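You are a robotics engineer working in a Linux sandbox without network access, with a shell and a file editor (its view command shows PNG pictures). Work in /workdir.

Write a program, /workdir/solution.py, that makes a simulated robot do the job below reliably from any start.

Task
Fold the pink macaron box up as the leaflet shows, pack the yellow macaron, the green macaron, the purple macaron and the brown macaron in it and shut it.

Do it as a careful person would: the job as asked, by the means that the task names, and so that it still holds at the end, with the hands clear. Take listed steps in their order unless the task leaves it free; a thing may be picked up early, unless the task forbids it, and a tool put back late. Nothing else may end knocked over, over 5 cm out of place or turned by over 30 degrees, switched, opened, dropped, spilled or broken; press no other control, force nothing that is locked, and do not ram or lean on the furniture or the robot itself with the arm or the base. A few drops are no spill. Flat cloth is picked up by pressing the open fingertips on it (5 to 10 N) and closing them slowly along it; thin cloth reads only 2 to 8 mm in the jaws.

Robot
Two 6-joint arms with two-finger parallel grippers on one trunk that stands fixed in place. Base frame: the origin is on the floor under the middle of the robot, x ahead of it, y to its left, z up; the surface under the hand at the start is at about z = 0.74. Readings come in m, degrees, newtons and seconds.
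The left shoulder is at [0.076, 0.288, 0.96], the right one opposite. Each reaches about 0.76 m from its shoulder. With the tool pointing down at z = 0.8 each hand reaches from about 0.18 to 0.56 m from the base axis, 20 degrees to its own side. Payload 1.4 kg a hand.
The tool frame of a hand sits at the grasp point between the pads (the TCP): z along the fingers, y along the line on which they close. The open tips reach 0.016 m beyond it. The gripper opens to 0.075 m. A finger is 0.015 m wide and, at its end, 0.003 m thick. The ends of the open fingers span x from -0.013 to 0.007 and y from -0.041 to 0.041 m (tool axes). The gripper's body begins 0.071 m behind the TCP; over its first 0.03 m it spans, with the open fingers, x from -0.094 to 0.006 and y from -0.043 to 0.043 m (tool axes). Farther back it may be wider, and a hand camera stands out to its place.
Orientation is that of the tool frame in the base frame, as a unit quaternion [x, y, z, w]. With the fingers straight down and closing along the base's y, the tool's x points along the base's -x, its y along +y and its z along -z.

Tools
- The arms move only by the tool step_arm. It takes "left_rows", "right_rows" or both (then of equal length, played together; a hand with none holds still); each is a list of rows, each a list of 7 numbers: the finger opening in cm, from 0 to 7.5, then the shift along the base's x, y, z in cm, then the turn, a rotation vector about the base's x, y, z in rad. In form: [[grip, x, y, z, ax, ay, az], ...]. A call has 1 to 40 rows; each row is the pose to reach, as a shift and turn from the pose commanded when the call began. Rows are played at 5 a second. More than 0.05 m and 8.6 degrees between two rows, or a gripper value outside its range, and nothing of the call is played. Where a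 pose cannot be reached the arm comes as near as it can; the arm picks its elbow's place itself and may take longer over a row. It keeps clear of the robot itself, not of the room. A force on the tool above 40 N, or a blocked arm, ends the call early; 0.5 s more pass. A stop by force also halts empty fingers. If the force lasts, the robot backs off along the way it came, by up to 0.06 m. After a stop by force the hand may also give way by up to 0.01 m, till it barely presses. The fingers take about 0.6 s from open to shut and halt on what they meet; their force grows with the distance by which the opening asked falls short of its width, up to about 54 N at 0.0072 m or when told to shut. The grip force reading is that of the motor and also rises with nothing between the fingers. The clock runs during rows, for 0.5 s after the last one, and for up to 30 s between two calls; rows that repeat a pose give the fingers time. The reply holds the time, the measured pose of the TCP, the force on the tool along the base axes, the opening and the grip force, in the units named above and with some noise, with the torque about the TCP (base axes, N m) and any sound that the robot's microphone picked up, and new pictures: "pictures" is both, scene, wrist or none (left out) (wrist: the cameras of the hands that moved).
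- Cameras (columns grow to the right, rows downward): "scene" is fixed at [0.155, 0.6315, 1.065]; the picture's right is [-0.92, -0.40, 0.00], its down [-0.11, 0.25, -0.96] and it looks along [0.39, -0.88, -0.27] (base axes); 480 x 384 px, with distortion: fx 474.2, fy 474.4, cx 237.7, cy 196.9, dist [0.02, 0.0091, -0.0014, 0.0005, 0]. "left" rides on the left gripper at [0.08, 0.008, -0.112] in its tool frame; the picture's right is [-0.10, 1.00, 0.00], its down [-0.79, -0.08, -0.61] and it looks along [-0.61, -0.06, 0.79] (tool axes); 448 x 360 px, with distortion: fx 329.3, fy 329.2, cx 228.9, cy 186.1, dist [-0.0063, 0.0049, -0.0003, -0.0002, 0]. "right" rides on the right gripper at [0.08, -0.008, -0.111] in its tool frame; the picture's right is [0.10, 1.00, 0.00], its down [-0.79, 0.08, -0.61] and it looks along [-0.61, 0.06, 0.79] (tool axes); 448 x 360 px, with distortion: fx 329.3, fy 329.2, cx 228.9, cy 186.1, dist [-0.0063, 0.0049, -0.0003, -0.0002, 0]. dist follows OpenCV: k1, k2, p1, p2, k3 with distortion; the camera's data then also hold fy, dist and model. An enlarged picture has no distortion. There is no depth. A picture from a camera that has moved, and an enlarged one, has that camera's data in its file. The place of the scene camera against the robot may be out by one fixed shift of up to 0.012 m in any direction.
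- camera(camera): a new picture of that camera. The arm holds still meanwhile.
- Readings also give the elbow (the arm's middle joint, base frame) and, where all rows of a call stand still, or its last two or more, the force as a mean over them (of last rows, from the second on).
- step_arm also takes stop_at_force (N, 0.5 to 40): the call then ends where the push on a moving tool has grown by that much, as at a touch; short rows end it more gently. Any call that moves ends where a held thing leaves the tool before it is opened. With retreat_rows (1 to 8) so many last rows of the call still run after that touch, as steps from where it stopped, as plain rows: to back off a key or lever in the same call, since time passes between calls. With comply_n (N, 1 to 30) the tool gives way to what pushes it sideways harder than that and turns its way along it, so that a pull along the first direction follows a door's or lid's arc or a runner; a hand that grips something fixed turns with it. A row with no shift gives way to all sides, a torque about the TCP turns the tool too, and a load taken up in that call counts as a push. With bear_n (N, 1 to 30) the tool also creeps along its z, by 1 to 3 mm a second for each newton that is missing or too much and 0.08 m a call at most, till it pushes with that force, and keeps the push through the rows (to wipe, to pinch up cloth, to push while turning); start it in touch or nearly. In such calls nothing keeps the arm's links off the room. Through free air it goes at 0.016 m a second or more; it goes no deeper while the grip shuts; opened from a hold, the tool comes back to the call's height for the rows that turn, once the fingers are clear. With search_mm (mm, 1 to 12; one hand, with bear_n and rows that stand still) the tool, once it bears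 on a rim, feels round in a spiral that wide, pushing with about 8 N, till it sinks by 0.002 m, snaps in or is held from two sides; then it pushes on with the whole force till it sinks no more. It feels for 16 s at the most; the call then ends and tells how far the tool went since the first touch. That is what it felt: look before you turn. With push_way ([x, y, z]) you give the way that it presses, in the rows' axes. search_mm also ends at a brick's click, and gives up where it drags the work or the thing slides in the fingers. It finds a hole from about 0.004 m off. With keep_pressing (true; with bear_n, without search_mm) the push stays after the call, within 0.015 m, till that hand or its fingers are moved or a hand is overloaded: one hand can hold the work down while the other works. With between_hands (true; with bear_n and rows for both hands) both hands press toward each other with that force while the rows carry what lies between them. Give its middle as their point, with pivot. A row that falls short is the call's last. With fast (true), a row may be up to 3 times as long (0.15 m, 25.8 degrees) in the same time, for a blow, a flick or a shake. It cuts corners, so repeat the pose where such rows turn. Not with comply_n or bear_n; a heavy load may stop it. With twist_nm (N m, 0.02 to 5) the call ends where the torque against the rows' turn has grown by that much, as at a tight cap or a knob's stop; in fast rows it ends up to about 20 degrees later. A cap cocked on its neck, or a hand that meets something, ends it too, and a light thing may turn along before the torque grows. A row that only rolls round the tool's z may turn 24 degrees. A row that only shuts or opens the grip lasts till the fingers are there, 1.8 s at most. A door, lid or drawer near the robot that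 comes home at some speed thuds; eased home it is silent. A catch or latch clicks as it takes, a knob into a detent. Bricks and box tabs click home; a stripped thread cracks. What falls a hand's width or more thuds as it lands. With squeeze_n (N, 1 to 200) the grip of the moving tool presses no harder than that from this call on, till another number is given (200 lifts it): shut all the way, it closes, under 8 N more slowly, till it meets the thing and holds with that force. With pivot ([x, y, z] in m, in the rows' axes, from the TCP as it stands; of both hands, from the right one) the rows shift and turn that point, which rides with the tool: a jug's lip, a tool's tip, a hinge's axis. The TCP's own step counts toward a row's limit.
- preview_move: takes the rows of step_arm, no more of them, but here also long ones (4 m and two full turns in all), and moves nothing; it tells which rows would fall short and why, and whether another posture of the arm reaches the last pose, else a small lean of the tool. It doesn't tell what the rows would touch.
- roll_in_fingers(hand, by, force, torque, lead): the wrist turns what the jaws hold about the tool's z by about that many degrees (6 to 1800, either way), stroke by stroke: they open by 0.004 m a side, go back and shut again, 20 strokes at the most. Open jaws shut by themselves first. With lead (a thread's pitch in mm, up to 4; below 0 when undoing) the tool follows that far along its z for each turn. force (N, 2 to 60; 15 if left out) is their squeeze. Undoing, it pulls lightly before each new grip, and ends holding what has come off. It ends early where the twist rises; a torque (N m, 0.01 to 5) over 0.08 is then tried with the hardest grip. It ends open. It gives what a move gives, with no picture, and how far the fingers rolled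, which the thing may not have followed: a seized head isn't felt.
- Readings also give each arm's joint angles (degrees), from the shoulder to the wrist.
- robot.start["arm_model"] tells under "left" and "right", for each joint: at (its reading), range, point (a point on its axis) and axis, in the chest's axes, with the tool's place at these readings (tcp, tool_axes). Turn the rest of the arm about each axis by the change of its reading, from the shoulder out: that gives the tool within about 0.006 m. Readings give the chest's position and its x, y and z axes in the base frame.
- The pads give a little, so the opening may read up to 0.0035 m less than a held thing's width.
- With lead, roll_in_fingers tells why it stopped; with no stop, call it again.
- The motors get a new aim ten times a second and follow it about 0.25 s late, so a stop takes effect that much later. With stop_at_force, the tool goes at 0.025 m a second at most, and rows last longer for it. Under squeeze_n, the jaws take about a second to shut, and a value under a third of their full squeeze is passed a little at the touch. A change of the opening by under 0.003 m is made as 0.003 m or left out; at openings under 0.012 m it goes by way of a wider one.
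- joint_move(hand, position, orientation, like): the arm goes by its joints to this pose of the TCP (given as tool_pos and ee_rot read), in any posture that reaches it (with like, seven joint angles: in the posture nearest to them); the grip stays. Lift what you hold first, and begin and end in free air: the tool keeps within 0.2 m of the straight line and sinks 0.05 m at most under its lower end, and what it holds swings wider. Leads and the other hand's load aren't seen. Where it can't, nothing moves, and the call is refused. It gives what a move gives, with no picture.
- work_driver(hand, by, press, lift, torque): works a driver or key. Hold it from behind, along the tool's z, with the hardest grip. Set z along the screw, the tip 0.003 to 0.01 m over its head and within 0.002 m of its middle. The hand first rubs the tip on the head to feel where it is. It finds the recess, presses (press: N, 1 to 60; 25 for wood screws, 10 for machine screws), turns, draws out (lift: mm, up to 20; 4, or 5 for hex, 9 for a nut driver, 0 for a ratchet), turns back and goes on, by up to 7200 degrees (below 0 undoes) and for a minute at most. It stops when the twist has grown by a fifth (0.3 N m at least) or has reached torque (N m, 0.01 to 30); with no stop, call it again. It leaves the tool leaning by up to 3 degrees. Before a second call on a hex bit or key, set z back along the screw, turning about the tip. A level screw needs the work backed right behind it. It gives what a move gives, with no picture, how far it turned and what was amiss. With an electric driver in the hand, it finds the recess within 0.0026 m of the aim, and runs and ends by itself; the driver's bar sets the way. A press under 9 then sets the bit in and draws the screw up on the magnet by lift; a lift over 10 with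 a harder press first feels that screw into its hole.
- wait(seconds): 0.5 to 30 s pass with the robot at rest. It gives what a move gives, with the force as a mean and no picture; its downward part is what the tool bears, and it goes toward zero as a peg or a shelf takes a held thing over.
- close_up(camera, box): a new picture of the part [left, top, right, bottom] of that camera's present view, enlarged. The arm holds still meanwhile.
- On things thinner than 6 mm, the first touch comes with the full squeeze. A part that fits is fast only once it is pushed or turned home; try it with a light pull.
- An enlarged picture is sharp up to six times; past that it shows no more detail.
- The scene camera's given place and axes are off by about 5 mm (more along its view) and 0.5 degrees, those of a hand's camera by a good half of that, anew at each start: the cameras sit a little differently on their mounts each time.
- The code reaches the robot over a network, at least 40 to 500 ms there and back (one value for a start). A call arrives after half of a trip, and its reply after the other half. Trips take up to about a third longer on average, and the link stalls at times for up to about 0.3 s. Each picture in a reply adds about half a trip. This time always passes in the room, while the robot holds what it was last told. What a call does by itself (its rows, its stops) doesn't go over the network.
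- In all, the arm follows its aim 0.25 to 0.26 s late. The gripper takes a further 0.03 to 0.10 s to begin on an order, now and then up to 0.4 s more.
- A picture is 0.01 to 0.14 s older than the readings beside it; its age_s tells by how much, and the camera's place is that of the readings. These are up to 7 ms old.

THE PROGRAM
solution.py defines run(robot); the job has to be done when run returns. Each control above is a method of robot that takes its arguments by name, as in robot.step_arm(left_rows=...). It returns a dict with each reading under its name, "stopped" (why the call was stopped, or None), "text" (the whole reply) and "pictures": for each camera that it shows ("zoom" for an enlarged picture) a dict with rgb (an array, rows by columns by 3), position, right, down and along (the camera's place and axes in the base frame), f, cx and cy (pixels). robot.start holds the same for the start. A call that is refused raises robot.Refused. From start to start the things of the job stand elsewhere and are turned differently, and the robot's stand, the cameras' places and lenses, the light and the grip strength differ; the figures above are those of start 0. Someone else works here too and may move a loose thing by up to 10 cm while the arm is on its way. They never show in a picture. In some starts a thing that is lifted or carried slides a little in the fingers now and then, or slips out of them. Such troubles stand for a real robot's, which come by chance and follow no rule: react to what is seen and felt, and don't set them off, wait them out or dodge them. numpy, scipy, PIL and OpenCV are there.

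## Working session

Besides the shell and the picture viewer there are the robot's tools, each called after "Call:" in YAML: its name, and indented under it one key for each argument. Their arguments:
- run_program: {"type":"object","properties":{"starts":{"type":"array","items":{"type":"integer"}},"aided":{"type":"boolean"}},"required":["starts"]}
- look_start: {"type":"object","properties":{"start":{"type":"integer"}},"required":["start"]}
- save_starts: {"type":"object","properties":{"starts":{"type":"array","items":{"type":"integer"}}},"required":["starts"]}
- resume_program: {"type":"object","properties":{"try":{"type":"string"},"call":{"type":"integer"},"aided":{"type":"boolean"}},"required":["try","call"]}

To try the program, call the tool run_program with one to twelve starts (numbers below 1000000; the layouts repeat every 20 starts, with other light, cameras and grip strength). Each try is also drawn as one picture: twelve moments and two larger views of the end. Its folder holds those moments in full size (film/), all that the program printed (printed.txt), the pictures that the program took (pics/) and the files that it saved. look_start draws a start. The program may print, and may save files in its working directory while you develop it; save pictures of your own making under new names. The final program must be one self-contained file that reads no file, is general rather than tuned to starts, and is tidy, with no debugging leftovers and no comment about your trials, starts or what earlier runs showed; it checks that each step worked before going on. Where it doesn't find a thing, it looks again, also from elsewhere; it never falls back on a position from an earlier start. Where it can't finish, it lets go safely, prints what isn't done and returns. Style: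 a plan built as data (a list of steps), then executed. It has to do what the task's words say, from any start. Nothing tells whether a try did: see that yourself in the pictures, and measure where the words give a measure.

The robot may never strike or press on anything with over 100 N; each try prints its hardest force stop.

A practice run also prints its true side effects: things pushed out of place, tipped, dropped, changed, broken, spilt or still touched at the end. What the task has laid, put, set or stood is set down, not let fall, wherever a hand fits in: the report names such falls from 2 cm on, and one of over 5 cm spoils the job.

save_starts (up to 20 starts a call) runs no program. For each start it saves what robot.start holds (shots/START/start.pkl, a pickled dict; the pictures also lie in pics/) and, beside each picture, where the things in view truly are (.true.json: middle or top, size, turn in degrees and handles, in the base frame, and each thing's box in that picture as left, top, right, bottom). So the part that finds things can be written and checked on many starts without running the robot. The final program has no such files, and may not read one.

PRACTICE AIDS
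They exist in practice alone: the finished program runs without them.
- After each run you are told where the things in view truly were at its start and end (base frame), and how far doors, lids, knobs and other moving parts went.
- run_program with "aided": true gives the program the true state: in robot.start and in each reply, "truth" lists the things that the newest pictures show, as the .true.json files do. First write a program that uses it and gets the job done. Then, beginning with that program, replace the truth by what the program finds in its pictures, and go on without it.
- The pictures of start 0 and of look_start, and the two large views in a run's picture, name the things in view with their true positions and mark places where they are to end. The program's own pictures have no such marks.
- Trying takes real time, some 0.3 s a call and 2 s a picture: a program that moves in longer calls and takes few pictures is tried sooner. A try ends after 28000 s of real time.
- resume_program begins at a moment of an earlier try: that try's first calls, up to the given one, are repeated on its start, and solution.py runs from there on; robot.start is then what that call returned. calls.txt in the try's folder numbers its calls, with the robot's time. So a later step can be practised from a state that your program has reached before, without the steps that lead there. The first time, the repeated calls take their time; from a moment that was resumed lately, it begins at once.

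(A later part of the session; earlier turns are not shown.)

View /workdir/runs/102_start101/film.png

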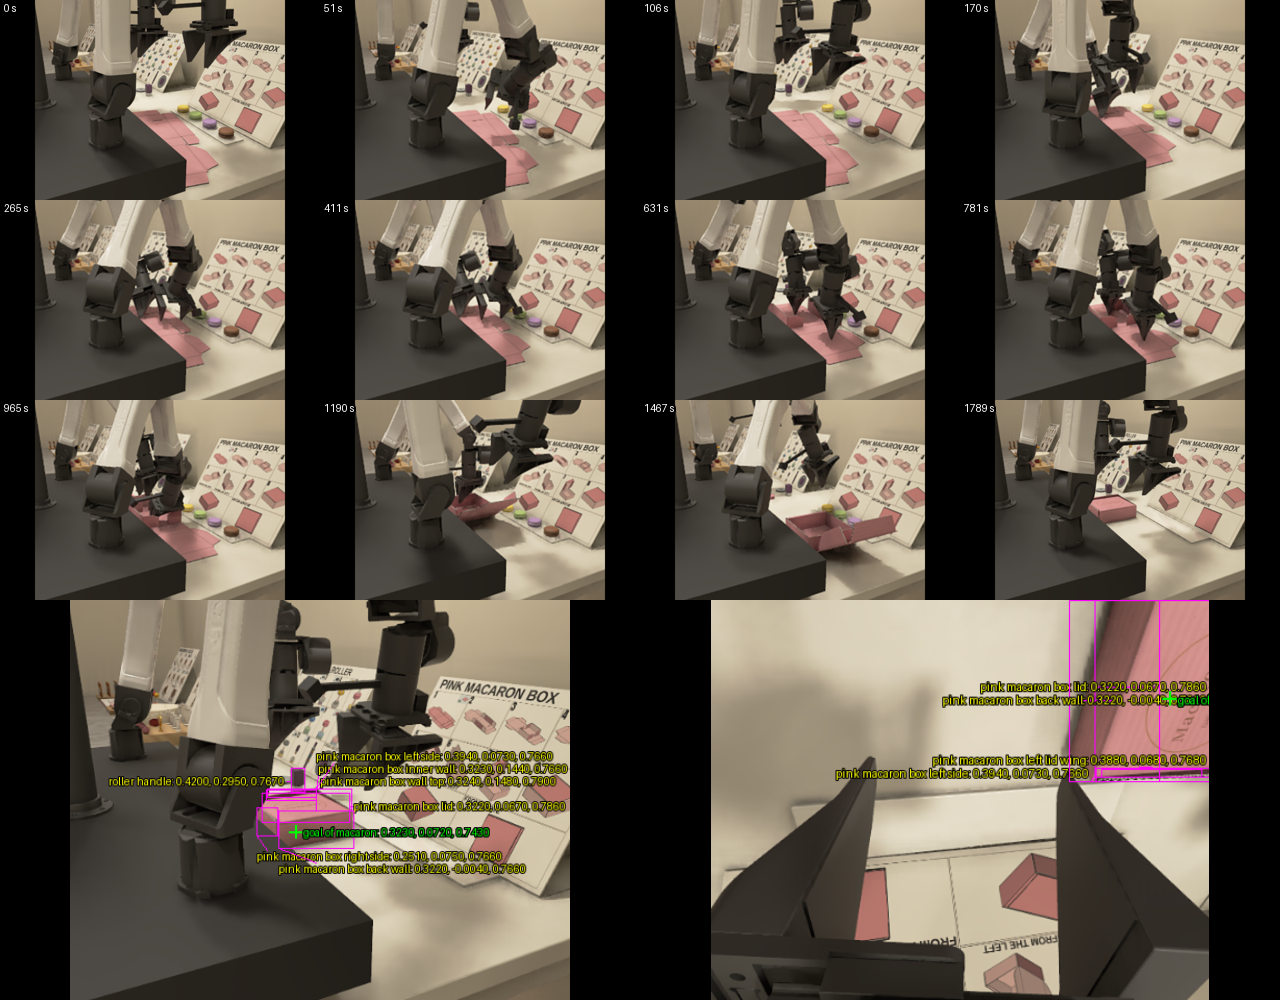

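```bash
cd /workdir; sed -n 520,1000p solution.py
```

```text
        for polygon in CORNER_SLICES:
            cv2.fillConvexPoly(mask, points[polygon], 1, shift=3)
        return mask

    def outline(self, frames, wanted=PANELS):
        """The marks of the card where pink has to end in this picture: panel, point on it, pixel, outward normal."""
        eye = self.camera[0]
        names, local, points, outward, beyond, bare = [], [], [], [], [], []
        for name in wanted:
            panel, (origin, axes) = PANELS[name], frames[name]
            marks = panel.marks + 1.5 * np.sign((eye - origin) @ axes[:, 2] - 1.5) * Z
            world, normals = marks @ axes.T + origin, panel.mark_normals @ axes.T
            here = self.project(world)
            along = self.project(world + cross(normals, axes[:, 2])) - here
            across = along[:, ::-1] * (1, -1) / (np.linalg.norm(along, axis=1)[:, None] + 1e-9)
            spread = ((self.project(world + normals) - here) * across).sum(1)
            across *= np.sign(spread)[:, None]
            edge = ((self.project((2 * panel.marks - marks) @ axes.T + origin) - here) * across).sum(1)
            keep = (abs(spread) > .2) & ((world - eye) @ self.camera[1][:, 2] > 30)
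            names += [name] * keep.sum()
            local.append(marks[keep])
            points.append(world[keep])
            outward.append(across[keep])
            beyond.append((here + 4 * across)[keep])
            bare.append((panel.mark_cut & (edge > 2))[keep])
        names = np.array(names)
        local, points, outward, beyond, bare = map(np.concatenate, (local, points, outward, beyond, bare))
        pixels = self.project(points)
        rays = self.rays(beyond)
        keep = ((pixels > 3) & (pixels < vec(*self.light.shape[::-1]) - 4)).all(1)
        for name, (origin, axes) in frames.items():
            panel, start = PANELS[name], (eye - origin) @ axes
            for towards, margin in ((points - eye, 1.5), (rays, .5)):
                towards = towards @ axes
                share = (1.5 - start[2]) / (towards[:, 2] + 1e-9)
                hit = (share > 0) & ((start + towards * share[:, None]) @ panel.normals.T < panel.reach + margin).all(1)
                keep &= ~(hit & (names != name) & (share < .985 if margin > 1 else ~bare))
        return names[keep], local[keep], pixels[keep], outward[keep]

    def edges(self, pixels, normals, reach):
        """Where the pink ends along each normal, whether it does so, and whether something dark hides the place."""
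        steps = np.arange(-reach - 3, reach + 3.01, .5)
        line = pixels[:, None] + normals[:, None] * steps[:, None]
        pink, light, card, dark = (map_coordinates(image, [line[..., 1], line[..., 0]], order=1, mode='nearest')
                                   for image in (self.pink, self.light, self.card * 1., self.dark * 1.))
        drop = (pink[:, 3:-9] - pink[:, 9:-3]) * card[:, 1:-11]
        best = np.argmax(drop * (1 - .4 * abs(steps[6:-6]) / reach), 1)
        window = np.arange(len(pixels))[:, None], best[:, None] + np.arange(13)
        high, low = pink[window][:, :4].mean(1), pink[window][:, 8:].min(1)
        share = np.clip((pink[window][:, 2:11] - low[:, None]) / np.maximum(high - low, 1)[:, None], 0, 1)
        offsets = steps[best + 2] + (np.minimum.accumulate(share, 1).sum(1) - .5) * .5
        bright = light[window][:, 9:].max(1) > .7 * light[window][:, 1]
        found = (high > 8) & (low < .5 * high) & (card[window][:, 1] > .5) & bright
        middle = len(steps) // 2
        return pixels + normals * offsets[:, None], found, dark[:, middle + 2:middle + 7].min(1) > .5


CORNER_ENDS = np.cumsum([0] + [len(panel.corners) for panel in PANELS.values()])
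CORNER_SLICES = [slice(a, b) for a, b in zip(CORNER_ENDS, CORNER_ENDS[1:])]


def corners_of(state):
    """The corners of all panels in the box's frame."""
    return np.vstack([PANELS[name].corners @ axes.T + origin for name, (origin, axes) in panel_frames(state).items()])


def overlap(views, state, corners=None):
    """How well the card in this state covers the pink of the views, and nothing else."""
    origin, axes = box_frame(state)
    corners = (corners_of(state) if corners is None else corners) @ axes.T + origin
    return sum(float((view.cover(corners) * view.votes).sum()) for view in views)


def search(views, state, reach, swing):
    """The place within reach and swing of the state's at which the card covers the pink best."""
    corners = corners_of(state)
    rounds = (20, 9, round(reach / 20), round(swing / 9)), (8, 4, 2, 2), (3, 1.5, 2, 2)
    for step, turn_step, count, turn_count in rounds:
        span, turns = range(-count, count + 1), range(-turn_count, turn_count + 1)
        state = max((dict(state, x=state['x'] + i * step, y=state['y'] + j * step, yaw=state['yaw'] + k * turn_step)
                     for i in span for j in span for k in turns), key=lambda s: overlap(views, s, corners))
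    return state


class Fit:
    """The state that puts the card's edges on those of the views.

    `spreads` names the parts of the state that may change, and by about how much.
    `matched` gives for each panel how many of its marks lie on an edge, and how many ought to.
    """

    def __init__(self, views, state, spreads, reaches=(10, 5, 3)):
        keys, scale = list(spreads), vec(*spreads.values())
        first, change = vec(*(state.get(key, 0) for key in keys)), np.zeros(len(keys))
        shown = [name for name in PANELS if 'front ear' not in name or state.get('inner', 0) < 80]

        def state_at(change):
            return dict(state, **dict(zip(keys, first + change * scale)))

        def misses(change):
            now = state_at(change)
            frames = panel_frames(now, box_frame(now))
            gaps = [((view.project(local @ frames[name][1].T + frames[name][0]) - edges) * normals).sum(1)
                    for view, name, local, edges, normals in pairs]
            return np.concatenate(gaps + [change])

        for reach in reaches:
            pairs, self.matched = [], {name: np.zeros(2) for name in PANELS}
            frames = panel_frames(state_at(change), box_frame(state_at(change)))
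            for view in views:
                names, local, pixels, normals = view.outline(frames, shown)
                edges, found, hidden = view.edges(pixels, normals, reach)
                close = found & (np.linalg.norm(edges - pixels, axis=1) < 2)
                for name in np.unique(names):
                    own = names == name
                    self.matched[name] += (own & close).sum(), (own & (close | ~hidden)).sum()
                    pairs.append((view, name, local[own & found], edges[own & found], normals[own & found]))
            soft = max(.6, reach / 5)
            for _ in range(3):
                miss = misses(change)
                jacobian = np.transpose([misses(change + 1e-3 * step) - miss for step in np.eye(len(keys))]) / 1e-3
                weights = np.r_[1 / (1 + (miss[:-len(keys)] / soft) ** 2) / 3, np.ones(len(keys))]
                self.information = jacobian.T @ (jacobian * weights[:, None])
                change = change - np.linalg.solve(self.information, jacobian.T @ (miss * weights))
        self.state = state_at(change)
        self.information = (self.information - np.eye(len(keys))) / np.outer(scale, scale)
        self.count, expected = sum(self.matched.values())
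        self.share = self.count / max(expected, 1)


def grid(ranges, step=5):
    """All ways in which creases can stand within their ranges."""
    return [dict(zip(ranges, angles)) for angles in product(*(range(low, high + 1, step)
                                                              for low, high in ranges.values()))]


def scan(views, state, choices):
    """The state with that choice of crease angles which suits the views best."""
    moved = []
    for name, panel in PANELS.items():
        moved += [name] * (name in choices[0] or panel.parent in moved)

    def score(guess):
        total = overlap(views, guess) / 4
        for view in views:
            _, _, pixels, normals = view.outline(panel_frames(guess, box_frame(guess)), moved)
            edges, found, hidden = view.edges(pixels, normals, 3)
            total += np.where(found, 1 - np.linalg.norm(edges - pixels, axis=1) / 4, -.3 * ~hidden).sum()
        return total
    return max((dict(state, **choice) for choice in choices), key=score)


# ---------------------------------------------------------------- the macarons

MACARON_HUES = dict(yellow=(37, 68), green=(68, 140), purple=(-140, -55), brown=(3, 37))
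MACARON_SHAPE = np.array([(radius * np.cos(a), radius * np.sin(a), z)
                          for a in np.linspace(0, 2 * np.pi, 16, endpoint=False)
                          for radius, z in ((19, 0), (23, 4), (23, 18), (14, 23))])
PLATE_TOP = 6.


def find_macarons(view, colour, height=PLATE_TOP):
    """Where macarons of this colour stand at this height in the view: a list of (score, place), the best first."""
    red, green, blue = (view.colour / (view.colour.mean(2, keepdims=True) + 1e-3)).transpose(2, 0, 1)
    tint = 2 * red - green - blue + 3 ** .5 * 1j * (green - blue)
    hue, (low, high) = np.angle(tint, True), MACARON_HUES[colour]
    own = (low < hue) & (hue < high) & (abs(tint) > .3) & (view.light > .13 * view.level)
    own = cv2.morphologyEx(cv2.medianBlur(own.astype('u1'), 5), cv2.MORPH_CLOSE, np.ones((5, 5)))

    def score(place):
        inside = np.zeros(own.shape, 'u1')
        cv2.fillConvexPoly(inside, cv2.convexHull((view.project(MACARON_SHAPE + place) * 8).astype('i4')), 1, shift=3)
        around = cv2.dilate(inside, np.ones((13, 13))) > inside
        inside = inside > 0
        missing = float((inside & (own == 0) & ~view.dark).sum())
        return (own[inside].sum() - missing - own[around].sum()) / max(inside.sum(), 300)

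    found = []
    _, _, sizes, centres = cv2.connectedComponentsWithStats(own)
    for size, centre in zip(sizes[1:, 4], centres[1:]):
        place = view.ground(centre[None], height + 12)[0] - 12 * Z
        depth = (place - view.camera[0]) @ view.camera[1][:, 2]
        if 80 < depth < 600 and 450 < size * (depth / view.picture['f']) ** 2 < 2800:
            for step in (5, 5, 2, 2, 1):
                place = max((place + step * vec(i, j, 0) for i in (0, -1, 1) for j in (0, -1, 1)), key=score)
            found.append((score(place), place))
    return sorted((entry for entry in found if entry[0] > .45), key=lambda entry: -entry[0])


# ---------------------------------------------------------------- the arms' errors

POSE_SPREADS = dict(x=25, y=25, z=20, roll=6, pitch=6, yaw=6)
POSE_NOISE = vec(.3, .3, .3, .08, .08, .08)


class Sighting:
    """The pose of the flat blank as one view has it."""

    def __init__(self, view, state, reach):
        self.view = view
        view.renew()
        if reach:
            state = search([view], state, reach, reach / 5)
        fit = Fit([view], state, POSE_SPREADS, (20, 14, 9, 5, 3) if reach else (6, 3, 2))
        self.good = fit.count > 40 and fit.share > .55
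        self.frame = box_frame(fit.state)
        spread = np.linalg.inv(fit.information + 1e-4 * np.eye(6)) + np.diag(POSE_NOISE ** 2)
        self.weights = np.linalg.cholesky(np.linalg.inv(spread)).T

    def miss(self, errors, blank):
        origin, axes = compose(self.view.camera, inverse(self.view.camera_with(errors)), blank)
        return self.weights @ np.r_[origin - self.frame[0], np.degrees(log_turn(self.frame[1].T @ axes))]


class Fingertips:
    """Where an arm's camera sees the ends of its open fingers."""
    ENDS = np.array([[5.2, -39.5, 16], [5.2, 39.5, 16]])

    def __init__(self, views):
        self.view = views[0]
        light = np.sort([view.light / view.level for view in views], 0)[-2]
        self.pixels = np.array([self.apex(light, *np.round(pixel).astype(int) - 16)
                                for pixel in self.expected(self.view.arm.errors)])

    @staticmethod
    def apex(light, left, top):
        window = cv2.resize(light[top:top + 32, left:left + 32], None, fx=4, fy=4, interpolation=cv2.INTER_CUBIC)
        dark = window < (np.median(window[:10]) + np.percentile(window, 3)) / 2
        row = min(np.argmax(dark.sum(1) > 3), 119)
        return left + (dark[row + 8] @ np.arange(128) / max(dark[row + 8].sum(), 1) - 1.5) / 4, top + (row - 1.5) / 4

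    def expected(self, errors):
        origin, axes = self.view.arm.lens(errors)
        return self.view.pixels((self.ENDS - origin) @ axes)

    def miss(self, errors, blank):
        return np.r_[(self.expected(errors) - self.pixels).ravel() / .7, 0, 0]


def adjust(sightings, state):
    """Sets the arms' errors so that all sightings show one blank on the table; gives its state and each one's miss."""
    arms = list(dict.fromkeys(sighting.view.arm for sighting in sightings))

    def misses(x):
        errors, blank = dict(zip(arms, USUAL_ERRORS + ERROR_SPREAD * x[3:].reshape(len(arms), -1))), placed(*x[:3])
        return np.array([sighting.miss(errors[sighting.view.arm], blank) for sighting in sightings])

    def cost(x):
        rows = misses(x)
        return np.r_[x[3:], (rows / (1 + (rows ** 2).mean(1, keepdims=True) / 16) ** .25).ravel()]

    first = [[state['x'], state['y'], state['yaw']]] + [(arm.errors - USUAL_ERRORS) / ERROR_SPREAD for arm in arms]
    x = least_squares(cost, np.concatenate(first), max_nfev=12, ftol=1e-3).x
    for arm, change in zip(arms, x[3:].reshape(len(arms), -1)):
        arm.errors = USUAL_ERRORS + ERROR_SPREAD * change
    return dict(zip(('x', 'y', 'yaw'), x[:3])), np.sqrt((misses(x) ** 2).mean(1))


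def calibrate(views):
    """Finds one arm's errors from its views of the flat blank; gives the sightings that agree, and its state."""
    views[0].arm.errors = USUAL_ERRORS.copy()
    for view in views:
        view.renew()
    state = search(views[::3], dict(x=320, y=30, yaw=0), 160, 45)
    sightings = [Fingertips(views)]
    for view in views:
        sighting = Sighting(view, state, 40 if len(sightings) < 5 else 20)
        if sighting.good:
            sightings.append(sighting)
            state, _ = adjust(sightings, state)
    sightings = sightings[:1] + [sighting for sighting in (Sighting(view, state, 0) for view in views) if sighting.good]
    state, misses = adjust(sightings, state)
    return [sighting for sighting, miss in zip(sightings, misses) if miss < 3.5], state


# ---------------------------------------------------------------- what the robot knows

# Poses for the left hand (x, y, z, yaw, lean to x, lean to y); the right hand's are their mirror images.
HOME, AWAY = (300, 240, 180, 0, 0, 0), (310, 330, 220, 0, -10, 10)
SURVEY = [(280, 160, 160, 0, 0, 30), (290, 180, 100, 0, 10, 50), (300, 40, 140, 30, 20, 55), (265, 140, 90, -30, 0, 10),
          (310, 100, 90, -60, 20, 10), (330, 120, 70, -60, 0, 50), (275, 100, 70, -90, 10, 50),
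          (340, 170, 140, -90, 20, 30), (380, 180, 80, -120, -20, 20), (340, 170, 150, -120, 0, -20)]
ALONG, ACROSS, ASIDE = (0, 120, 130, -90, 0, 10), (-20, 115, 125, 0, 5, 12), (0, 210, 150, 0, 0, 12)
PINNING = dict(left=vec(-8, 24, 0, -24, -8, 41), right=vec(-18, 21, 0, 0, -4, 32))
PINNING_CLOSE = vec(0, 6, 0, -6, 6, -1)
DRAGGING = dict(left=[(0, 35), (30, 35), (50, 35)], right=[(20, -195), (50, -195), (55, -150)])
# For each kind of work: the least x of the box that keeps the hands off the robot, and its least distance
# from the plate; then the least x and the yaw that do where the plate's edge is nearer than NARROW.
ROOM = {'far': (304, 139, 270, 0), 'near': (340, 108, 333, -6), 'far ears': (304, 116, 303, 0),
        'near ears': (328, 108, 327, -6), 'front': (308, 108, 307, 0)}
NARROW = 438
SIDES = {'far': 1, 'near': -1}
MACARONS = list(MACARON_HUES)


def mirrored(arm, pose):
    u, v, z, yaw, to_u, to_v = pose
    return vec(u, arm.side * v, z), lean(arm.side * yaw, to_u, arm.side * to_v)


class Job:
    """The hands, and the box and the macarons as last seen.

    `holder` is the hand that pins the card, `loaded` the one that holds a macaron,
    and `carrying` the height at which the left hand holds the front wall, or 0.
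    `fixed` names the creases that can no longer move.
    """

    def __init__(self, robot):
        self.hands = Hands(robot)
        self.left, self.right = self.arms = self.hands.arms
        self.move, self.move_both = self.hands.move, self.hands.move_both
        self.box, self.macarons, self.packed, self.row, self.plate = {}, {}, {}, None, None
        self.holder, self.loaded, self.carrying = None, None, 0
        self.packer, self.taken_from, self.fixed = self.left, None, ()
        self.surveys = 0

    def use(self, frame):
        for arm in self.arms:
            arm.frame = frame

    def believe(self, **changes):
        """Notes a change of the box, and takes its place on the table as the hands' frame."""
        self.box.update(changes)
        self.use(placed(self.box['x'], self.box['y'], self.box['yaw']))

    def angle(self, *creases):
        return sum(self.box.get(name, 0) for name in creases)

    def rise(self, arm, height=95):
        """Takes the push off a hand and lifts it straight up."""
        arm.tip = FINGERTIP
        place = arm.aimed()
        self.move(arm, (place,), (place + 3 * Z,), (vec(*place[:2], max(place[2] + 3, height)),), step=15)

    def park(self, arm, pose=ALONG):
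        """Brings the open hand to a pose; the right hand goes over the lid where that stands up."""
        place, axes = mirrored(arm, pose)
        height = 215 if arm is self.right and 20 < self.angle('back') < 80 else 95
        self.rise(arm, height)
        self.move(arm, (vec(*place[:2], max(place[2], height)), axes, None if arm is self.loaded else 75), (place,),
                  step=40, angle=8)
        if not arm.sure:
            self.hands.swing(arm, place + 8 * Z, axes)
            self.move(arm, (place,))
        if self.holder is arm:
            self.holder = None

    def park_away(self, arm, pose=AWAY):
        """Parks a hand at a pose that is given in the world."""
        self.use(WORLD)
        self.park(arm, pose)
        self.believe()

    def observe(self, arms, *scans):
        """Looks at the box. Each scan lists choices for creases that may stand far from where they are believed to."""
        views, fits = [self.hands.look(arm) for arm in arms], []
        for reach in (0, 20, 120):
            fits.append(self.fit(views, search(views, self.box, reach, reach / 3) if reach else self.box, scans))
            if fits[-1].count > 40 and fits[-1].share > .65:
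                break
        best = max(fits, key=lambda fit: min(fit.count, 60) * fit.share)
        if best.count < 30 or best.share < .5:
            raise Trouble('the box was not seen')
        self.believe(**on_table(best.state))
        return views

    def fit(self, views, state, scans):
        for _ in range(2):
            for choices in scans:
                state = scan(views, state, choices)
            loose = [key for key in state if key not in self.fixed]
            spreads = {**dict.fromkeys(loose, 5), **dict(x=6, y=6, yaw=3, z=1, roll=.4, pitch=.4)}
            fit = Fit(views, state, spreads, (10, 6, 4, 3))
            state = on_table(fit.state)
        return fit

    def hover(self, arm, stop):
        """Brings a hand to a stop over the box, and follows the box if it has been moved meanwhile."""
        for _ in range(4):
            self.move(arm, stop, step=20)
            self.observe([arm])
            if np.linalg.norm(arm.aimed() - stop[0]) < 6:
                return
        raise Trouble('the box does not stay in its place')

    def inspect(self, arm, pose, *scans):
        self.park(arm, pose)
        self.observe([arm], *scans)

    def steer(self, arm, place):
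        """Leads the tip to a place in free air, and makes up for how far friction leaves it short."""
        self.move(arm, (place,), step=6, hold=2)
        for _ in range(2):
            miss = place - arm.at()
            if np.linalg.norm(miss) < 2:
                break
            self.move(arm, (arm.aimed() + np.clip(.7 * miss, -4, 4),), hold=2)

    def touch(self, arm, place, steps=12):
        """Lowers the tip from this place till it bears on something; gives that height."""
        self.move(arm, (place + 2 * Z,), step=6)
        self.move(arm, (place,), step=1)
        for _ in range(steps):
            place = place - 1.2 * Z
            self.move(arm, (place,), step=1, hold=2)
            if arm.torques()[1] > 1.6:
                return arm.at()[2]
        raise Trouble('nothing was felt under the finger')

    def bear(self, arm, place, force):
        """Presses the tip down with this force on what lies just under this place."""
        place = vec(*place[:2], self.touch(arm, place))
        for _ in range(3):
            self.move(arm, (place, None, None, -force * Z))
            excess = -arm.felt()[0][2] - force
            if abs(excess) < 3:
                break
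            place = place + excess / 7 * Z

    def track(self, arm, stops):
        """Leads the tip through stops one by one, making up for how far the load has bent the arm."""
        extra = ORIGIN
        for place, *rest in stops:
            self.move(arm, (place + extra, *rest), step=3)
            push, reached = arm.felt()
            if np.linalg.norm(push) < 18:
                extra = np.clip(extra + .8 * (place - reached), -vec(30, 30, 10), vec(30, 30, 10))


# ---------------------------------------------------------------- getting ready

def survey(job):
    """Learns the arms' errors from views of the flat blank, and finds the blank and the macarons.

    Each further survey looks from higher up.
    """
    higher = vec(0, 0, 20 * job.surveys, 0, 0, 0)
    job.surveys += 1
    job.use(WORLD)
    for arm in job.arms:
        job.hands.swing(arm, *mirrored(arm, HOME))
    views, sightings = [], []
    for arm in job.arms:
        pictures = []
        for pose in SURVEY:
            job.move(arm, (*mirrored(arm, pose + higher), 75), step=45, angle=8, hold=2)
            pictures.append(job.hands.picture(arm))
        job.move(arm, mirrored(arm, HOME), step=45, angle=8)
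        arm.white = white_of(pictures[:5])
        views += [View(arm, picture) for picture in pictures]
        agreeing, state = calibrate(views[-len(SURVEY):])
        if len(agreeing) < len(SURVEY) - 2:
            raise Trouble('the views of the blank do not agree')
        sightings += agreeing
    state, _ = adjust(sightings, state)
    if max(abs(arm.errors[BASE_SHIFT]).max() for arm in job.arms) > 22:
        raise Trouble('the two hands saw the blank in different places')
    shifts = [view.camera_with(view.arm.errors)[0] - camera_frame(view.picture)[0] for view in views]
    drift = np.mean(shifts, 0) * (1, 1, 0)
    state.update(x=state['x'] - drift[0], y=state['y'] - drift[1])
    for arm in job.arms:
        arm.errors[BASE_SHIFT] -= drift
    for view in views:
        view.renew()
    note_macarons(job, views)
    job.believe(**state)


def note_macarons(job, views):
    """Notes where the macarons lie, the middle of their row, and the near edge of the plate under it."""
    seen = place_macarons(views, job.row)
    if len(seen) < 2:
        raise Trouble('the macarons were not seen')
    job.macarons.update(seen)
    job.row = np.median(list(seen.values()), 0)
    job.plate = job.row[0] - 35


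def place_macarons(views, middle, short=110):
    """Each macaron's place, as most views have it; things far from the middle of their row do not count."""
```

```bash
cd /workdir; sed -n 1000,1440p solution.py
```

```text
    """Each macaron's place, as most views have it; things far from the middle of their row do not count."""
    found = {colour: [entry for view in views for entry in find_macarons(view, colour)] for colour in MACARONS}
    every = [place for entries in found.values() for _, place in entries]
    places = {}
    for colour, entries in found.items():
        offsets = [place - (np.median(every, 0) if middle is None else middle) for _, place in entries]
        near = [entry for entry, (x, y, _) in zip(entries, offsets) if -short < x < 110 and abs(y) < 240]
        groups = [[(score, place) for score, place in near if np.linalg.norm(place - centre) < 12]
                  for _, centre in near]
        if groups:
            best = max(groups, key=lambda group: sum(score for score, _ in group))
            places[colour] = np.median([place for _, place in best], 0)
    return places


def nudge_plate(job):
    """Slides the plate back with a fingertip, across the small gap behind it."""
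    arm = job.left if job.row[1] > 0 else job.right
    place = vec(job.plate - 16, job.row[1], 0)
    job.use(WORLD)
    job.move(arm, (place + 110 * Z, lean(-90 * arm.side, -10, 15 * arm.side), 0), (place + 18 * Z,))
    place[2] = job.touch(arm, place + 5.5 * Z) + 1.5
    job.track(arm, [(place + way * X, None, None, np.clip(way / 6, 0, 3) * X) for way in range(3, 34, 5)])
    job.move(arm, (arm.felt()[1],), (arm.felt()[1] + vec(-12, 0, 6),), step=6)
    job.believe()


def look_at_plate(job):
    views = []
    for arm in job.arms:
        job.park_away(arm, (job.plate - 90, max(arm.side * job.row[1] + 60, 140), 180, 0, 0, 10))
        views.append(job.hands.look(arm))
    note_macarons(job, views)


def drag(job, x, y, yaw):
    """Slides the card to this place under a finger of each hand."""
    spots = {}
    for arm in job.arms:
        job.park(arm)
        origin, axes = arm.frame
        spot = max((vec(*spot, 3) for spot in DRAGGING[arm.name]), key=lambda spot: min((origin + axes @ spot)[0], 260))
        spots[arm] = spot, lean(-90 * arm.side, 0, 15 * arm.side)
    job.move_both({arm: [(spot + 90 * Z, axes, 0), (spot + 15 * Z,)] for arm, (spot, axes) in spots.items()})
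    for arm, (spot, _) in spots.items():
        spot[2] = job.touch(arm, spot + 2.5 * Z)
    job.move_both({arm: [(spot, None, None, -5 * Z)] for arm, (spot, _) in spots.items()})
    for arm, (spot, _) in spots.items():
        spot[:2] = arm.felt()[1][:2]
    first, last = vec(job.box['x'], job.box['y'], job.box['yaw']), vec(x, y, yaw)
    job.use(WORLD)
    paths = {arm: [compose(placed(*first + (last - first) * k), spot) for k in np.linspace(0, 1, 20)]
             for arm, spot in spots.items()}
    pushes = {arm: 2.8 * unit(path[-1][0] - path[0][0], 10) - 5 * Z for arm, path in paths.items()}
    job.move_both({arm: [(*pose, None, pushes[arm]) for pose in path[1:]] for arm, path in paths.items()}, hold=3)
    for _ in range(4):
        misses = {arm: (path[-1][0] - arm.felt()[1]) * (1, 1, 0) for arm, path in paths.items()}
        if max(map(np.linalg.norm, misses.values())) < 3:
            break
        lifts = {arm: np.clip(-5 - arm.felt()[0][2], -2, 8) / 8 * Z for arm in misses}
        job.move_both({arm: [(arm.aimed() + miss + lifts[arm], None, None, pushes[arm])]
                       for arm, miss in misses.items()}, step=4, hold=2)
    job.move_both({arm: [(vec(*arm.felt()[1][:2], spot[2]),)] for arm, (spot, _) in spots.items()})
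    job.believe(x=x, y=y, yaw=yaw)
    for arm in job.arms:
        job.park(arm)
    job.observe(job.arms)


def pin(job, holder):
    """Presses the box's floor on the table with one hand."""
    worker = job.hands.other(holder)
    job.park(worker)
    job.park(holder)
    spot, axes = mirrored(holder, PINNING[holder.name] + PINNING_CLOSE * (job.box['x'] < 298))
    job.move(holder, (spot + 90 * Z, axes, 0), (spot + 25 * Z,))
    job.holder = holder
    job.bear(holder, spot + 5.5 * Z, 23)
    job.observe([worker])


def station(job, worker, work):
    """Brings the box to where there is room for this work, and pins it with the other hand."""
    holder = job.hands.other(worker)
    low, gap, narrow_low, narrow_yaw = ROOM[work]
    low, yaw = (narrow_low, narrow_yaw) if job.plate < NARROW else (low, 0)
    high = np.clip(job.plate - gap, low + 10, 374)
    spot, _ = mirrored(holder, PINNING[holder.name])
    for _ in range(7):
        slack = 6 if job.holder is holder else 0
        in_place = low - slack <= job.box['x'] <= high + slack and abs(job.box['y'] - 20) < 25
        if not in_place or abs(job.box['yaw'] - yaw) >= 7 + slack / 2:
            drag(job, np.clip(high - 7, low + 5, 355), 20, yaw)
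        elif job.holder is not holder or np.linalg.norm((holder.at() - spot)[:2]) > 22:
            pin(job, holder)
        else:
            return
    raise Trouble('the box could not be brought to its place')


# ---------------------------------------------------------------- the sides and their ears

class Crease:
    """A crease on the table, seen in the plane of the finger that folds it."""

    def __init__(self, u, v, outward):
        self.centre, self.outward = vec(u, v, 0), vec(*outward, 0)

    def point(self, out, up):
        return self.centre + out * self.outward + up * Z

    def push(self, inward, up):
        return up * Z - inward * self.outward

    def behind(self, angle, radius, force=0):
        """A stop on the outer face of the flap when it stands at this angle."""
        c, s = cos_sin(angle)
        return self.point(radius * c + 1.5 * s, 1.5 + radius * s - 1.5 * c), None, None, self.push(force * s, force * c)


def reach_table(job, arm, crease, width, tip, axes):
    """Sets the tip down just outside a flap's edge, and takes the height felt there as the crease's."""
    arm.tip = tip
    job.move(arm, (crease.point(width + 7, 85), axes, 75), (crease.point(width + 7, 25),))
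    crease.centre[2] = job.touch(arm, crease.point(width + 5, 3.5))


def pry(job, arm, crease, width, angle):
    """Lifts a flat flap by the friction of the pad on its edge, so far that a gap stays under it."""
    height = 2
    for out, force in ((5, 0), (2, 0), (-1, 0), (-1, 1.5), (-1, 3)):
        for _ in range(3):
            job.move(arm, (crease.point(width + out, height), None, None, crease.push(force, 0)), step=1.5)
            miss = arm.at()[2] - crease.centre[2] - 2
            height -= .6 * miss
            if abs(miss) < .7:
                break
    job.move(arm, (crease.point(width - 1, height - 3), None, None, crease.push(3, 0)), step=1, hold=2)

    def arc(z, force=16, extra=0):
        s = z / width
        c = np.sqrt(1 - s * s)
        push = crease.push(force * c, np.interp(z, [0, 14], [-3, 4]) - force * s)
        return crease.point((width - 1) * c, z + extra), None, None, push

    top, pinned = width * cos_sin(angle)[1], job.holder.aimed()
    job.move_both({arm: [arc(0)], job.holder: [(pinned, None, None, crease.push(-7.2, -26))]}, hold=2)
    extra = 0
    for heights in (np.arange(.4, 6, .4), *(z + np.arange(4.) for z in np.arange(6, top - 2, 4))):
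        job.move(arm, *(arc(z, extra=extra) for z in heights), step=3, hold=0)
        miss = arc(heights[-1])[0] - arm.felt()[1]
        extra += np.clip(.8 * miss[2], -2, 4)
        if miss @ crease.outward > 14:
            break
    z = heights[-1]
    away = [(crease.point(width + out, z + up),) for out, up in ((9, 0), (7, 6), (-8, 30))]
    job.move_both({arm: [arc(z, 0), *away], job.holder: [(pinned, None, None, -23 * Z)]}, step=6)


def fold_side(job, side):
    """Gets under a side and folds it well past upright, since it springs back."""
    arm, s = job.right, SIDES[side]
    crease = Crease(71.5 * s, -32, (s, 0))

    def get_ready():
        station(job, arm, side)
        reach_table(job, arm, crease, 48, vec(7, -37.5 * s, 16), lean(90, 7 * s, -30))

    if job.angle(side) < 9:
        get_ready()
        pry(job, arm, crease, 48, 34)
        job.inspect(arm, ALONG, grid({side: (0, 30)}))
        if job.angle(side) < 4.5:
            return
    get_ready()
    job.move(arm, (crease.point(52, 2.5),), step=6)
    job.move(arm, (crease.point(45.5, 2.5), None, None, crease.push(4.8, 0)), step=2)
    stops = []
    for angle, depth, force in ((15, 6, 7.2), (22, 7, 8), (30, 8, 8), (42, 10, 8), (58, 12, 6.4)):
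        stops.append((crease.behind(angle, 48)[0] - depth * crease.push(-.12, 1), None, None,
                      crease.push(force, .3 * force * cos_sin(angle)[0])))
    job.move(arm, *stops, step=3)
    angles = (75, 95, 115, 132, 144, 153, 160, 163)
    job.track(arm, [crease.behind(angle, 38, np.interp(angle, [130, 150], [5, 8])) for angle in angles])
    job.move(arm, *(crease.behind(angle, 40) for angle in angles[:0:-1]), (crease.point(12, 80),), step=8)
    job.believe(**{side: 90})


def side_choices(side):
    """The ears of a side that has been folded far enough stand a little outward."""
    return [{side: angle, f'{side} front ear': ears, f'{side} back ear': ears}
            for angle in range(0, 101, 5) for ears in ((0, -10, -20, -30, -40) if angle > 70 else (0,))]


def fold_ear(job, side, end):
    """Sweeps an ear round with one pad, then pinches it flat against its side."""
    arm, s, name = job.left if end == 'front' else job.right, SIDES[side], f'{side} {end} ear'
    t = arm.side
    station(job, arm, f'{side} ears')

    def sweep(angle, z=None, force=2):
        cos, sin = cos_sin(angle)
        along, outside = vec(-s * sin, t * cos, 0), vec(s * cos, t * sin, 0)
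        opening = np.interp(angle, [-30, 30], [60, 30])
        axes = turn(s * t * np.interp(angle, [-10, 30], [0, 38]) * Z) @ lean(-90 * t, 8 * s, 28 * t)
        hinge = vec(71.5 * s, 73 * t, z or np.interp(angle, [40, 70], [12, 30]))
        pad = hinge + np.interp(angle, [-66, -50], [44, 50]) * along + 2 * outside
        return pad - s * t * opening / 2 * axes[:, 1], axes, opening, -force * outside

    def jaws(inner, outer, v, z=33, force=0):
        return vec(s * (inner + outer) / 2, t * v, z), lean(-90 * t, 0, 28 * t), outer - inner, -t * force * Y

    job.rise(arm)
    job.move(arm, sweep(-66, 85, 0), hold=2)
    job.move(arm, sweep(-66, force=0), step=15)
    job.move(arm, *map(sweep, range(-45, 76, 15)), step=5)
    job.move(arm, sweep(45, 32, 0), sweep(30, 70, 0), jaws(62, 92, 125, 70), jaws(62, 92, 125), step=12)
    job.move(arm, jaws(48, 88, 112, force=1), jaws(35, 86, 95, force=2), jaws(33, 86, 78, force=2), step=5)
    job.move(arm, jaws(33, 83, 64, force=2), jaws(37, 77, 53, force=2), jaws(47, 72, 46, force=1), step=4)
    job.move(arm, jaws(61, 72, 46), hold=3)
    job.move(arm, jaws(3, 72, 46), jaws(3, 72, 52, 75), step=8)
    job.believe(**{name: 85})


def square_side(job, side):
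    """Pushes a side that leans out back to upright."""
    arm, s = job.left, SIDES[side]
    station(job, arm, f'{side} ears')
    job.rise(arm)
    arm.tip = vec(0, 30 * s, 16)
    job.move(arm, (vec(92 * s, 40, 100), lean(-90, 0, 28), 60), (vec(92 * s, 40, 36),), (vec(80 * s, 40, 36),),
             (vec(72 * s, 40, 36), None, None, -3 * s * X), step=10, hold=3)
    job.move(arm, (vec(80 * s, 40, 36),), (vec(92 * s, 40, 36),), step=6)
    job.believe(**{side: 89})


# ---------------------------------------------------------------- the double front wall

FRONT = ('front', 'ridge', 'inner')
TRAY = {'far': 90, 'near': 90, 'far front ear': 90, 'near front ear': 90, 'front': 90, 'ridge': 90, 'inner': 90}
STRIP_CHOICES = grid(dict(front=(0, 56), ridge=(0, 72)), 8)
FRONT_CHOICES = grid(dict(front=(15, 65), ridge=(55, 65), inner=(10, 70)), 10)
FRONT_CHOICES += [dict(front=90, ridge=ridge, inner=180 - ridge) for ridge in (76, 84, 92)]


def raise_front(job):
    """Gets under the end of the front strip and stands the strip up."""
    arm = job.left
    crease = Crease(0, 114, (0, 1))

    def get_ready():
        station(job, arm, 'front')
        reach_table(job, arm, crease, 62, vec(7, 37.5, 16), lean(0, -10, 7))

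    def under(angle, radius, depth, force):
        c, s = cos_sin(angle)
        return crease.point(radius * c - 37.5, radius * s - depth), None, None, crease.push(force, .3 * force * c)

    if job.angle(*FRONT) < 9:
        get_ready()
        pry(job, arm, crease, 62, 50)
        job.inspect(arm, ACROSS, grid(dict(front=(0, 8), ridge=(0, 32)), 4))
    get_ready()
    job.move(arm, (crease.point(66, 2.5),), step=6)
    job.move(arm, (crease.point(59, 2.5), None, None, crease.push(3, 0)), step=2)
    job.move(arm, under(12, 98, 7, 4), under(25, 96, 10, 4), under(45, 94, 13, 4), under(65, 93, 14, 3.5),
             under(80, 93, 14, 3), under(90, 93, 14, 3), step=3)
    job.move(arm, under(75, 93, 14, 0), under(60, 93, 14, 0), (vec(0, 150, 90),), (vec(0, 150, 110),), step=10)
    job.believe(front=25, ridge=30, inner=0)


def tips(inner, outer, push=(0, 0), u=0):
    """A stop with the left hand's fingertips at these places (v, z) on both sides of the front strip."""
    across = vec(*outer) - inner
    return (vec(u, *(across / 2 + inner)), lean(0, 0, -np.degrees(np.arctan2(across[1], across[0]))),
            np.linalg.norm(across), vec(0, *push))


def lift_wall(job):
    """Brings the outer finger behind the front wall, and the inner one over the strip's end."""
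    station(job, job.left, 'front')
    job.rise(job.left, 105)
    job.move(job.left, tips((150, 125), (190, 85)))
    job.move(job.left, tips((125, 88), (160, 30)), tips((105, 84), (125, 14)), step=7)


def crease_ridge(job):
    """Takes the strip just above the wall's top and bends it there, which makes the wall's top fold first later on."""
    arm = job.left

    def bent(wall, strip, force=0, opening=0, reach=3):
        (c, s), (cos, sin) = cos_sin(wall), cos_sin(strip)
        place = vec(-4, 76.5 + 48.1 * c + reach * cos, 1.5 + 48.1 * s + reach * sin)
        return place, lean(0, 0, 90 - strip), opening, force * vec(0, s, -c)

    lift_wall(job)
    job.move(arm, tips((85, 88), (112, 25), (-1, 2)), tips((50, 72), (96, 36), (-3, 1)),
             tips((28, 44), (79, 42), (-4, 0), -4), step=7)
    job.move(arm, tips((60, 45), (78, 45), (-4, 0), -4), tips((66, 52), (78, 52), (-4, 2), -4), step=5)
    job.move(arm, bent(90, 90, -3, reach=2.5), hold=3)
    job.move(arm, *(bent(*stop) for stop in ((80, 92, 1), (70, 94, 2), (60, 96, 4), (45, 100, 5), (30, 104, 6),
                                             (15, 108, 7), (2, 112, 9), (0, 118, 12))), step=5, hold=3)
    job.move(arm, bent(10, 100), bent(30, 100), bent(50, 115), bent(28, 95), bent(28, 95, 0, 25),
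             bent(28, 95, 0, 25, 65), step=6)
    job.believe(front=26, ridge=55)


def roll_front(job):
    """Rolls the inner wall over between the fingers, pinches the double wall and presses its tabs into their slots."""
    arm = job.left
    if job.angle(*FRONT) < 240:
        job.hands.heard = ''
        lift_wall(job)
        job.move(arm, tips((90, 94), (110, 23), (-1, 2)), tips((70, 98), (95, 29), (-3, 1)),
                 tips((56, 99), (80, 31), (-4, 0)), step=7, hold=2)
        job.track(arm, [tips((52, 84), (80, 31), (-4.5, 0)), tips((49, 72), (80, 31), (-4.5, 0)),
                        tips((45, 58), (80, 32), (-3, -2))])
        job.move(arm, tips((44, 42), (80, 33), (-1.5, -4)), tips((48, 28), (79, 27), (-1, -4)),
                 tips((53, 16), (79, 16), (-1, -2)), step=4, angle=5)
    else:
        station(job, arm, 'front')
        job.rise(arm)
        job.move(arm, tips((50, 85), (90, 85)), tips((50, 18), (90, 18)), step=15)
    job.move(arm, (vec(0, 72, 17), None, 0, 4 * Z), hold=6, squeeze_n=200)
    job.move(arm, (vec(0, 73, 17), None, 0, -4 * Z), hold=3, squeeze_n=12)
    for squeeze, z in ((12, 16), (11, 15), (9, 14), (8, 13), (7, 12), (6, 10)):
        job.move(arm, (vec(0, 73, z), None, 0, -12 * Z), step=1, hold=3, squeeze_n=squeeze)
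        if 'click' in job.hands.heard:
            break
    job.move(arm, (vec(0, 73, z), None, 14, -3 * Z), (vec(0, 73, 17), None, 28), (vec(0, 73, 75),), step=8,
             squeeze_n=200)
    job.believe(front=90, ridge=82, inner=98)


def seat_front(job):
    """Presses the top of the double wall flat, which sinks the tabs fully."""
    arm = job.left
    job.park(job.right, BEHIND)
    if job.carrying:
        release_box(job)
    job.inspect(arm, ALONG)
    arm.tip = vec(-2, 0, 16)
    for v in (67.5, 70, 65):
        job.move(arm, (vec(0, v, 80), lean(-90, 0, -17), 0))
        job.steer(arm, vec(0, v, 57))
        job.move(arm, *((vec(0, v, z), None, None, force * vec(0, -.22, -1))
                        for z, force in ((54, 3), (54, 12), (53, 20), (52, 25))), step=1, hold=2)
        _, reached_v, reached_z = arm.felt()[1]
        away = v + 2 if reached_z > 44 else 50 if reached_v < v else 90
        job.move(arm, (vec(0, away, 52),), (vec(0, away, 75),), step=8)
        if reached_z > 44:
            break
    job.believe(**TRAY)
    job.fixed = list(TRAY)


# ---------------------------------------------------------------- the back wall and the lid

END_ON = np.array([[-1., 0, 0], [0, 0, 1], [0, 1, 0]])
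BEHIND, OVER_RAISED, OVER_FLAT = (-50, 320, 215, 0, 0, 25), (-50, 185, 215, -35, 5, 8), (-30, 290, 130, -90, 10, 20)
OVER_SHUT, ON_LID = (0, 40, 150, 0, 0, 20), (-16, -161, 0, 0, -2, 30)
LID_CHOICES = grid(dict(back=(0, 48), lid=(0, 30)), 6)
SHUT_CHOICES = grid(dict(back=(30, 90), lid=(10, 90)), 10)
PINNED_CHOICES = [dict(roll=angle, back=angle, lid=0, z=76.5 * cos_sin(angle)[1]) for angle in (0, 3, 6, 9, 12)]
PINNED_CHOICES += [dict(roll=0, back=angle, lid=3, z=0) for angle in (8, 14, 20)]


def tipped(angle):
    """The box's frame when it is tipped forward over its front edge."""
    origin, axes = about(78 * Y, turn(-angle * X))
    return origin + min(angle, 3) * Z, axes


def wall_grip(tilt, opening=0, z=20):
    return *compose(tipped(tilt), (vec(0, 73, z), DOWN)), opening


def on_panel(name, angles, u, v, opening, tilt=0, roll=0, up=0):
    """A stop with the fingers on both faces of a panel, pointing toward the box."""
    return *compose(panel_frames(angles, tipped(tilt))[name], (vec(u, v, 1.5 + up), END_ON @ turn(roll * Z))), opening


def under_lid(back, lid, slope, along=15, gap=0, force=0, tilt=0):
    """A stop with the shut fingers, at this slope, against the lid's outer face."""
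    frame = panel_frames(dict(back=back, lid=lid), tipped(tilt))['lid']
    place, axes = compose(frame, (vec(0, -124.7 - along, -2.5 - gap), np.eye(3)))
    return place, turn(-20 * cos_sin(slope)[0] * Z) @ lean(0, 0, slope - 90), 0, force * axes[:, 2]


def take_box(job, z=20):
    """Takes the double front wall in the left hand."""
    if job.carrying:
        if 4 < job.left.width < 14:
            return
        release_box(job)
    job.inspect(job.left, ACROSS)
    job.hover(job.left, (vec(0, 73, 85), DOWN, 36))
    job.move(job.left, wall_grip(0, 36, z), wall_grip(0, 0, z), step=15, hold=4, squeeze_n=35)
    job.carrying = z
    if not 4 < job.left.width < 14:
        raise Trouble('the front wall is not in the fingers')


def working_x(job, wanted=340):
    """The x nearest to the wanted one that keeps the box on the table and off the plate."""
    return np.clip(wanted, job.plate - 215, job.plate - 112)


def carry_box(job, y, yaw=0, z=20, x=340):
    job.move(job.left, wall_grip(3, 0, z))
    job.believe(x=working_x(job, x), y=y, yaw=yaw)
    job.move(job.left, wall_grip(3, 0, z), wall_grip(0, 0, z), step=15)


def release_box(job):
    place = job.left.aimed()
    job.move(job.left, (place, None, 26), hold=2, squeeze_n=200)
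    job.carrying = 0
    job.rise(job.left)


def raise_back(job):
    """Tips the box forward, gets a finger under the back wall's top and folds the wall up as the box comes down."""
    left, right = job.arms
    job.park(right, BEHIND)
    take_box(job)
    carry_box(job, 20)
    job.move(right, (vec(0, -360, 130), lean(0, 0, -30), 0), (vec(0, -350, 60), lean(0, 0, -55)))
    job.move(left, *map(wall_grip, (3, 14, 28, 42)))
    job.move(right, under_lid(0, 0, 20, 100, 80, tilt=42), under_lid(0, 0, 14, gap=15, tilt=42))
    way = ((0, 3, 14, 42), (8, 8, 14, 31), (18, 10, 14, 20), (28, 10, 14, 10), (40, 10, 15, -2))
    job.move_both({right: [under_lid(back, lid, slope, force=min(back / 4, 3.5), tilt=tilt)
                           for back, lid, slope, tilt in way],
                   left: [wall_grip(tilt) for *_, tilt in way]}, step=50, angle=12)
    job.move(right, *(under_lid(back, 10, slope, force=3.8) for back, slope in ((55, 20), (72, 28), (90, 35))), step=6)
    job.move_both({right: [under_lid(72, 10, 28), under_lid(55, 10, 20), under_lid(42, 10, 15),
                           under_lid(36, 10, 15, 50, 22)],
                   left: [wall_grip(0)]}, step=8)
    job.believe(back=36, lid=10)
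    job.move(right, under_lid(36, 10, 20, 100, 65), under_lid(36, 10, 30, 200, 70), under_lid(36, 10, 35, 240, 0))
```

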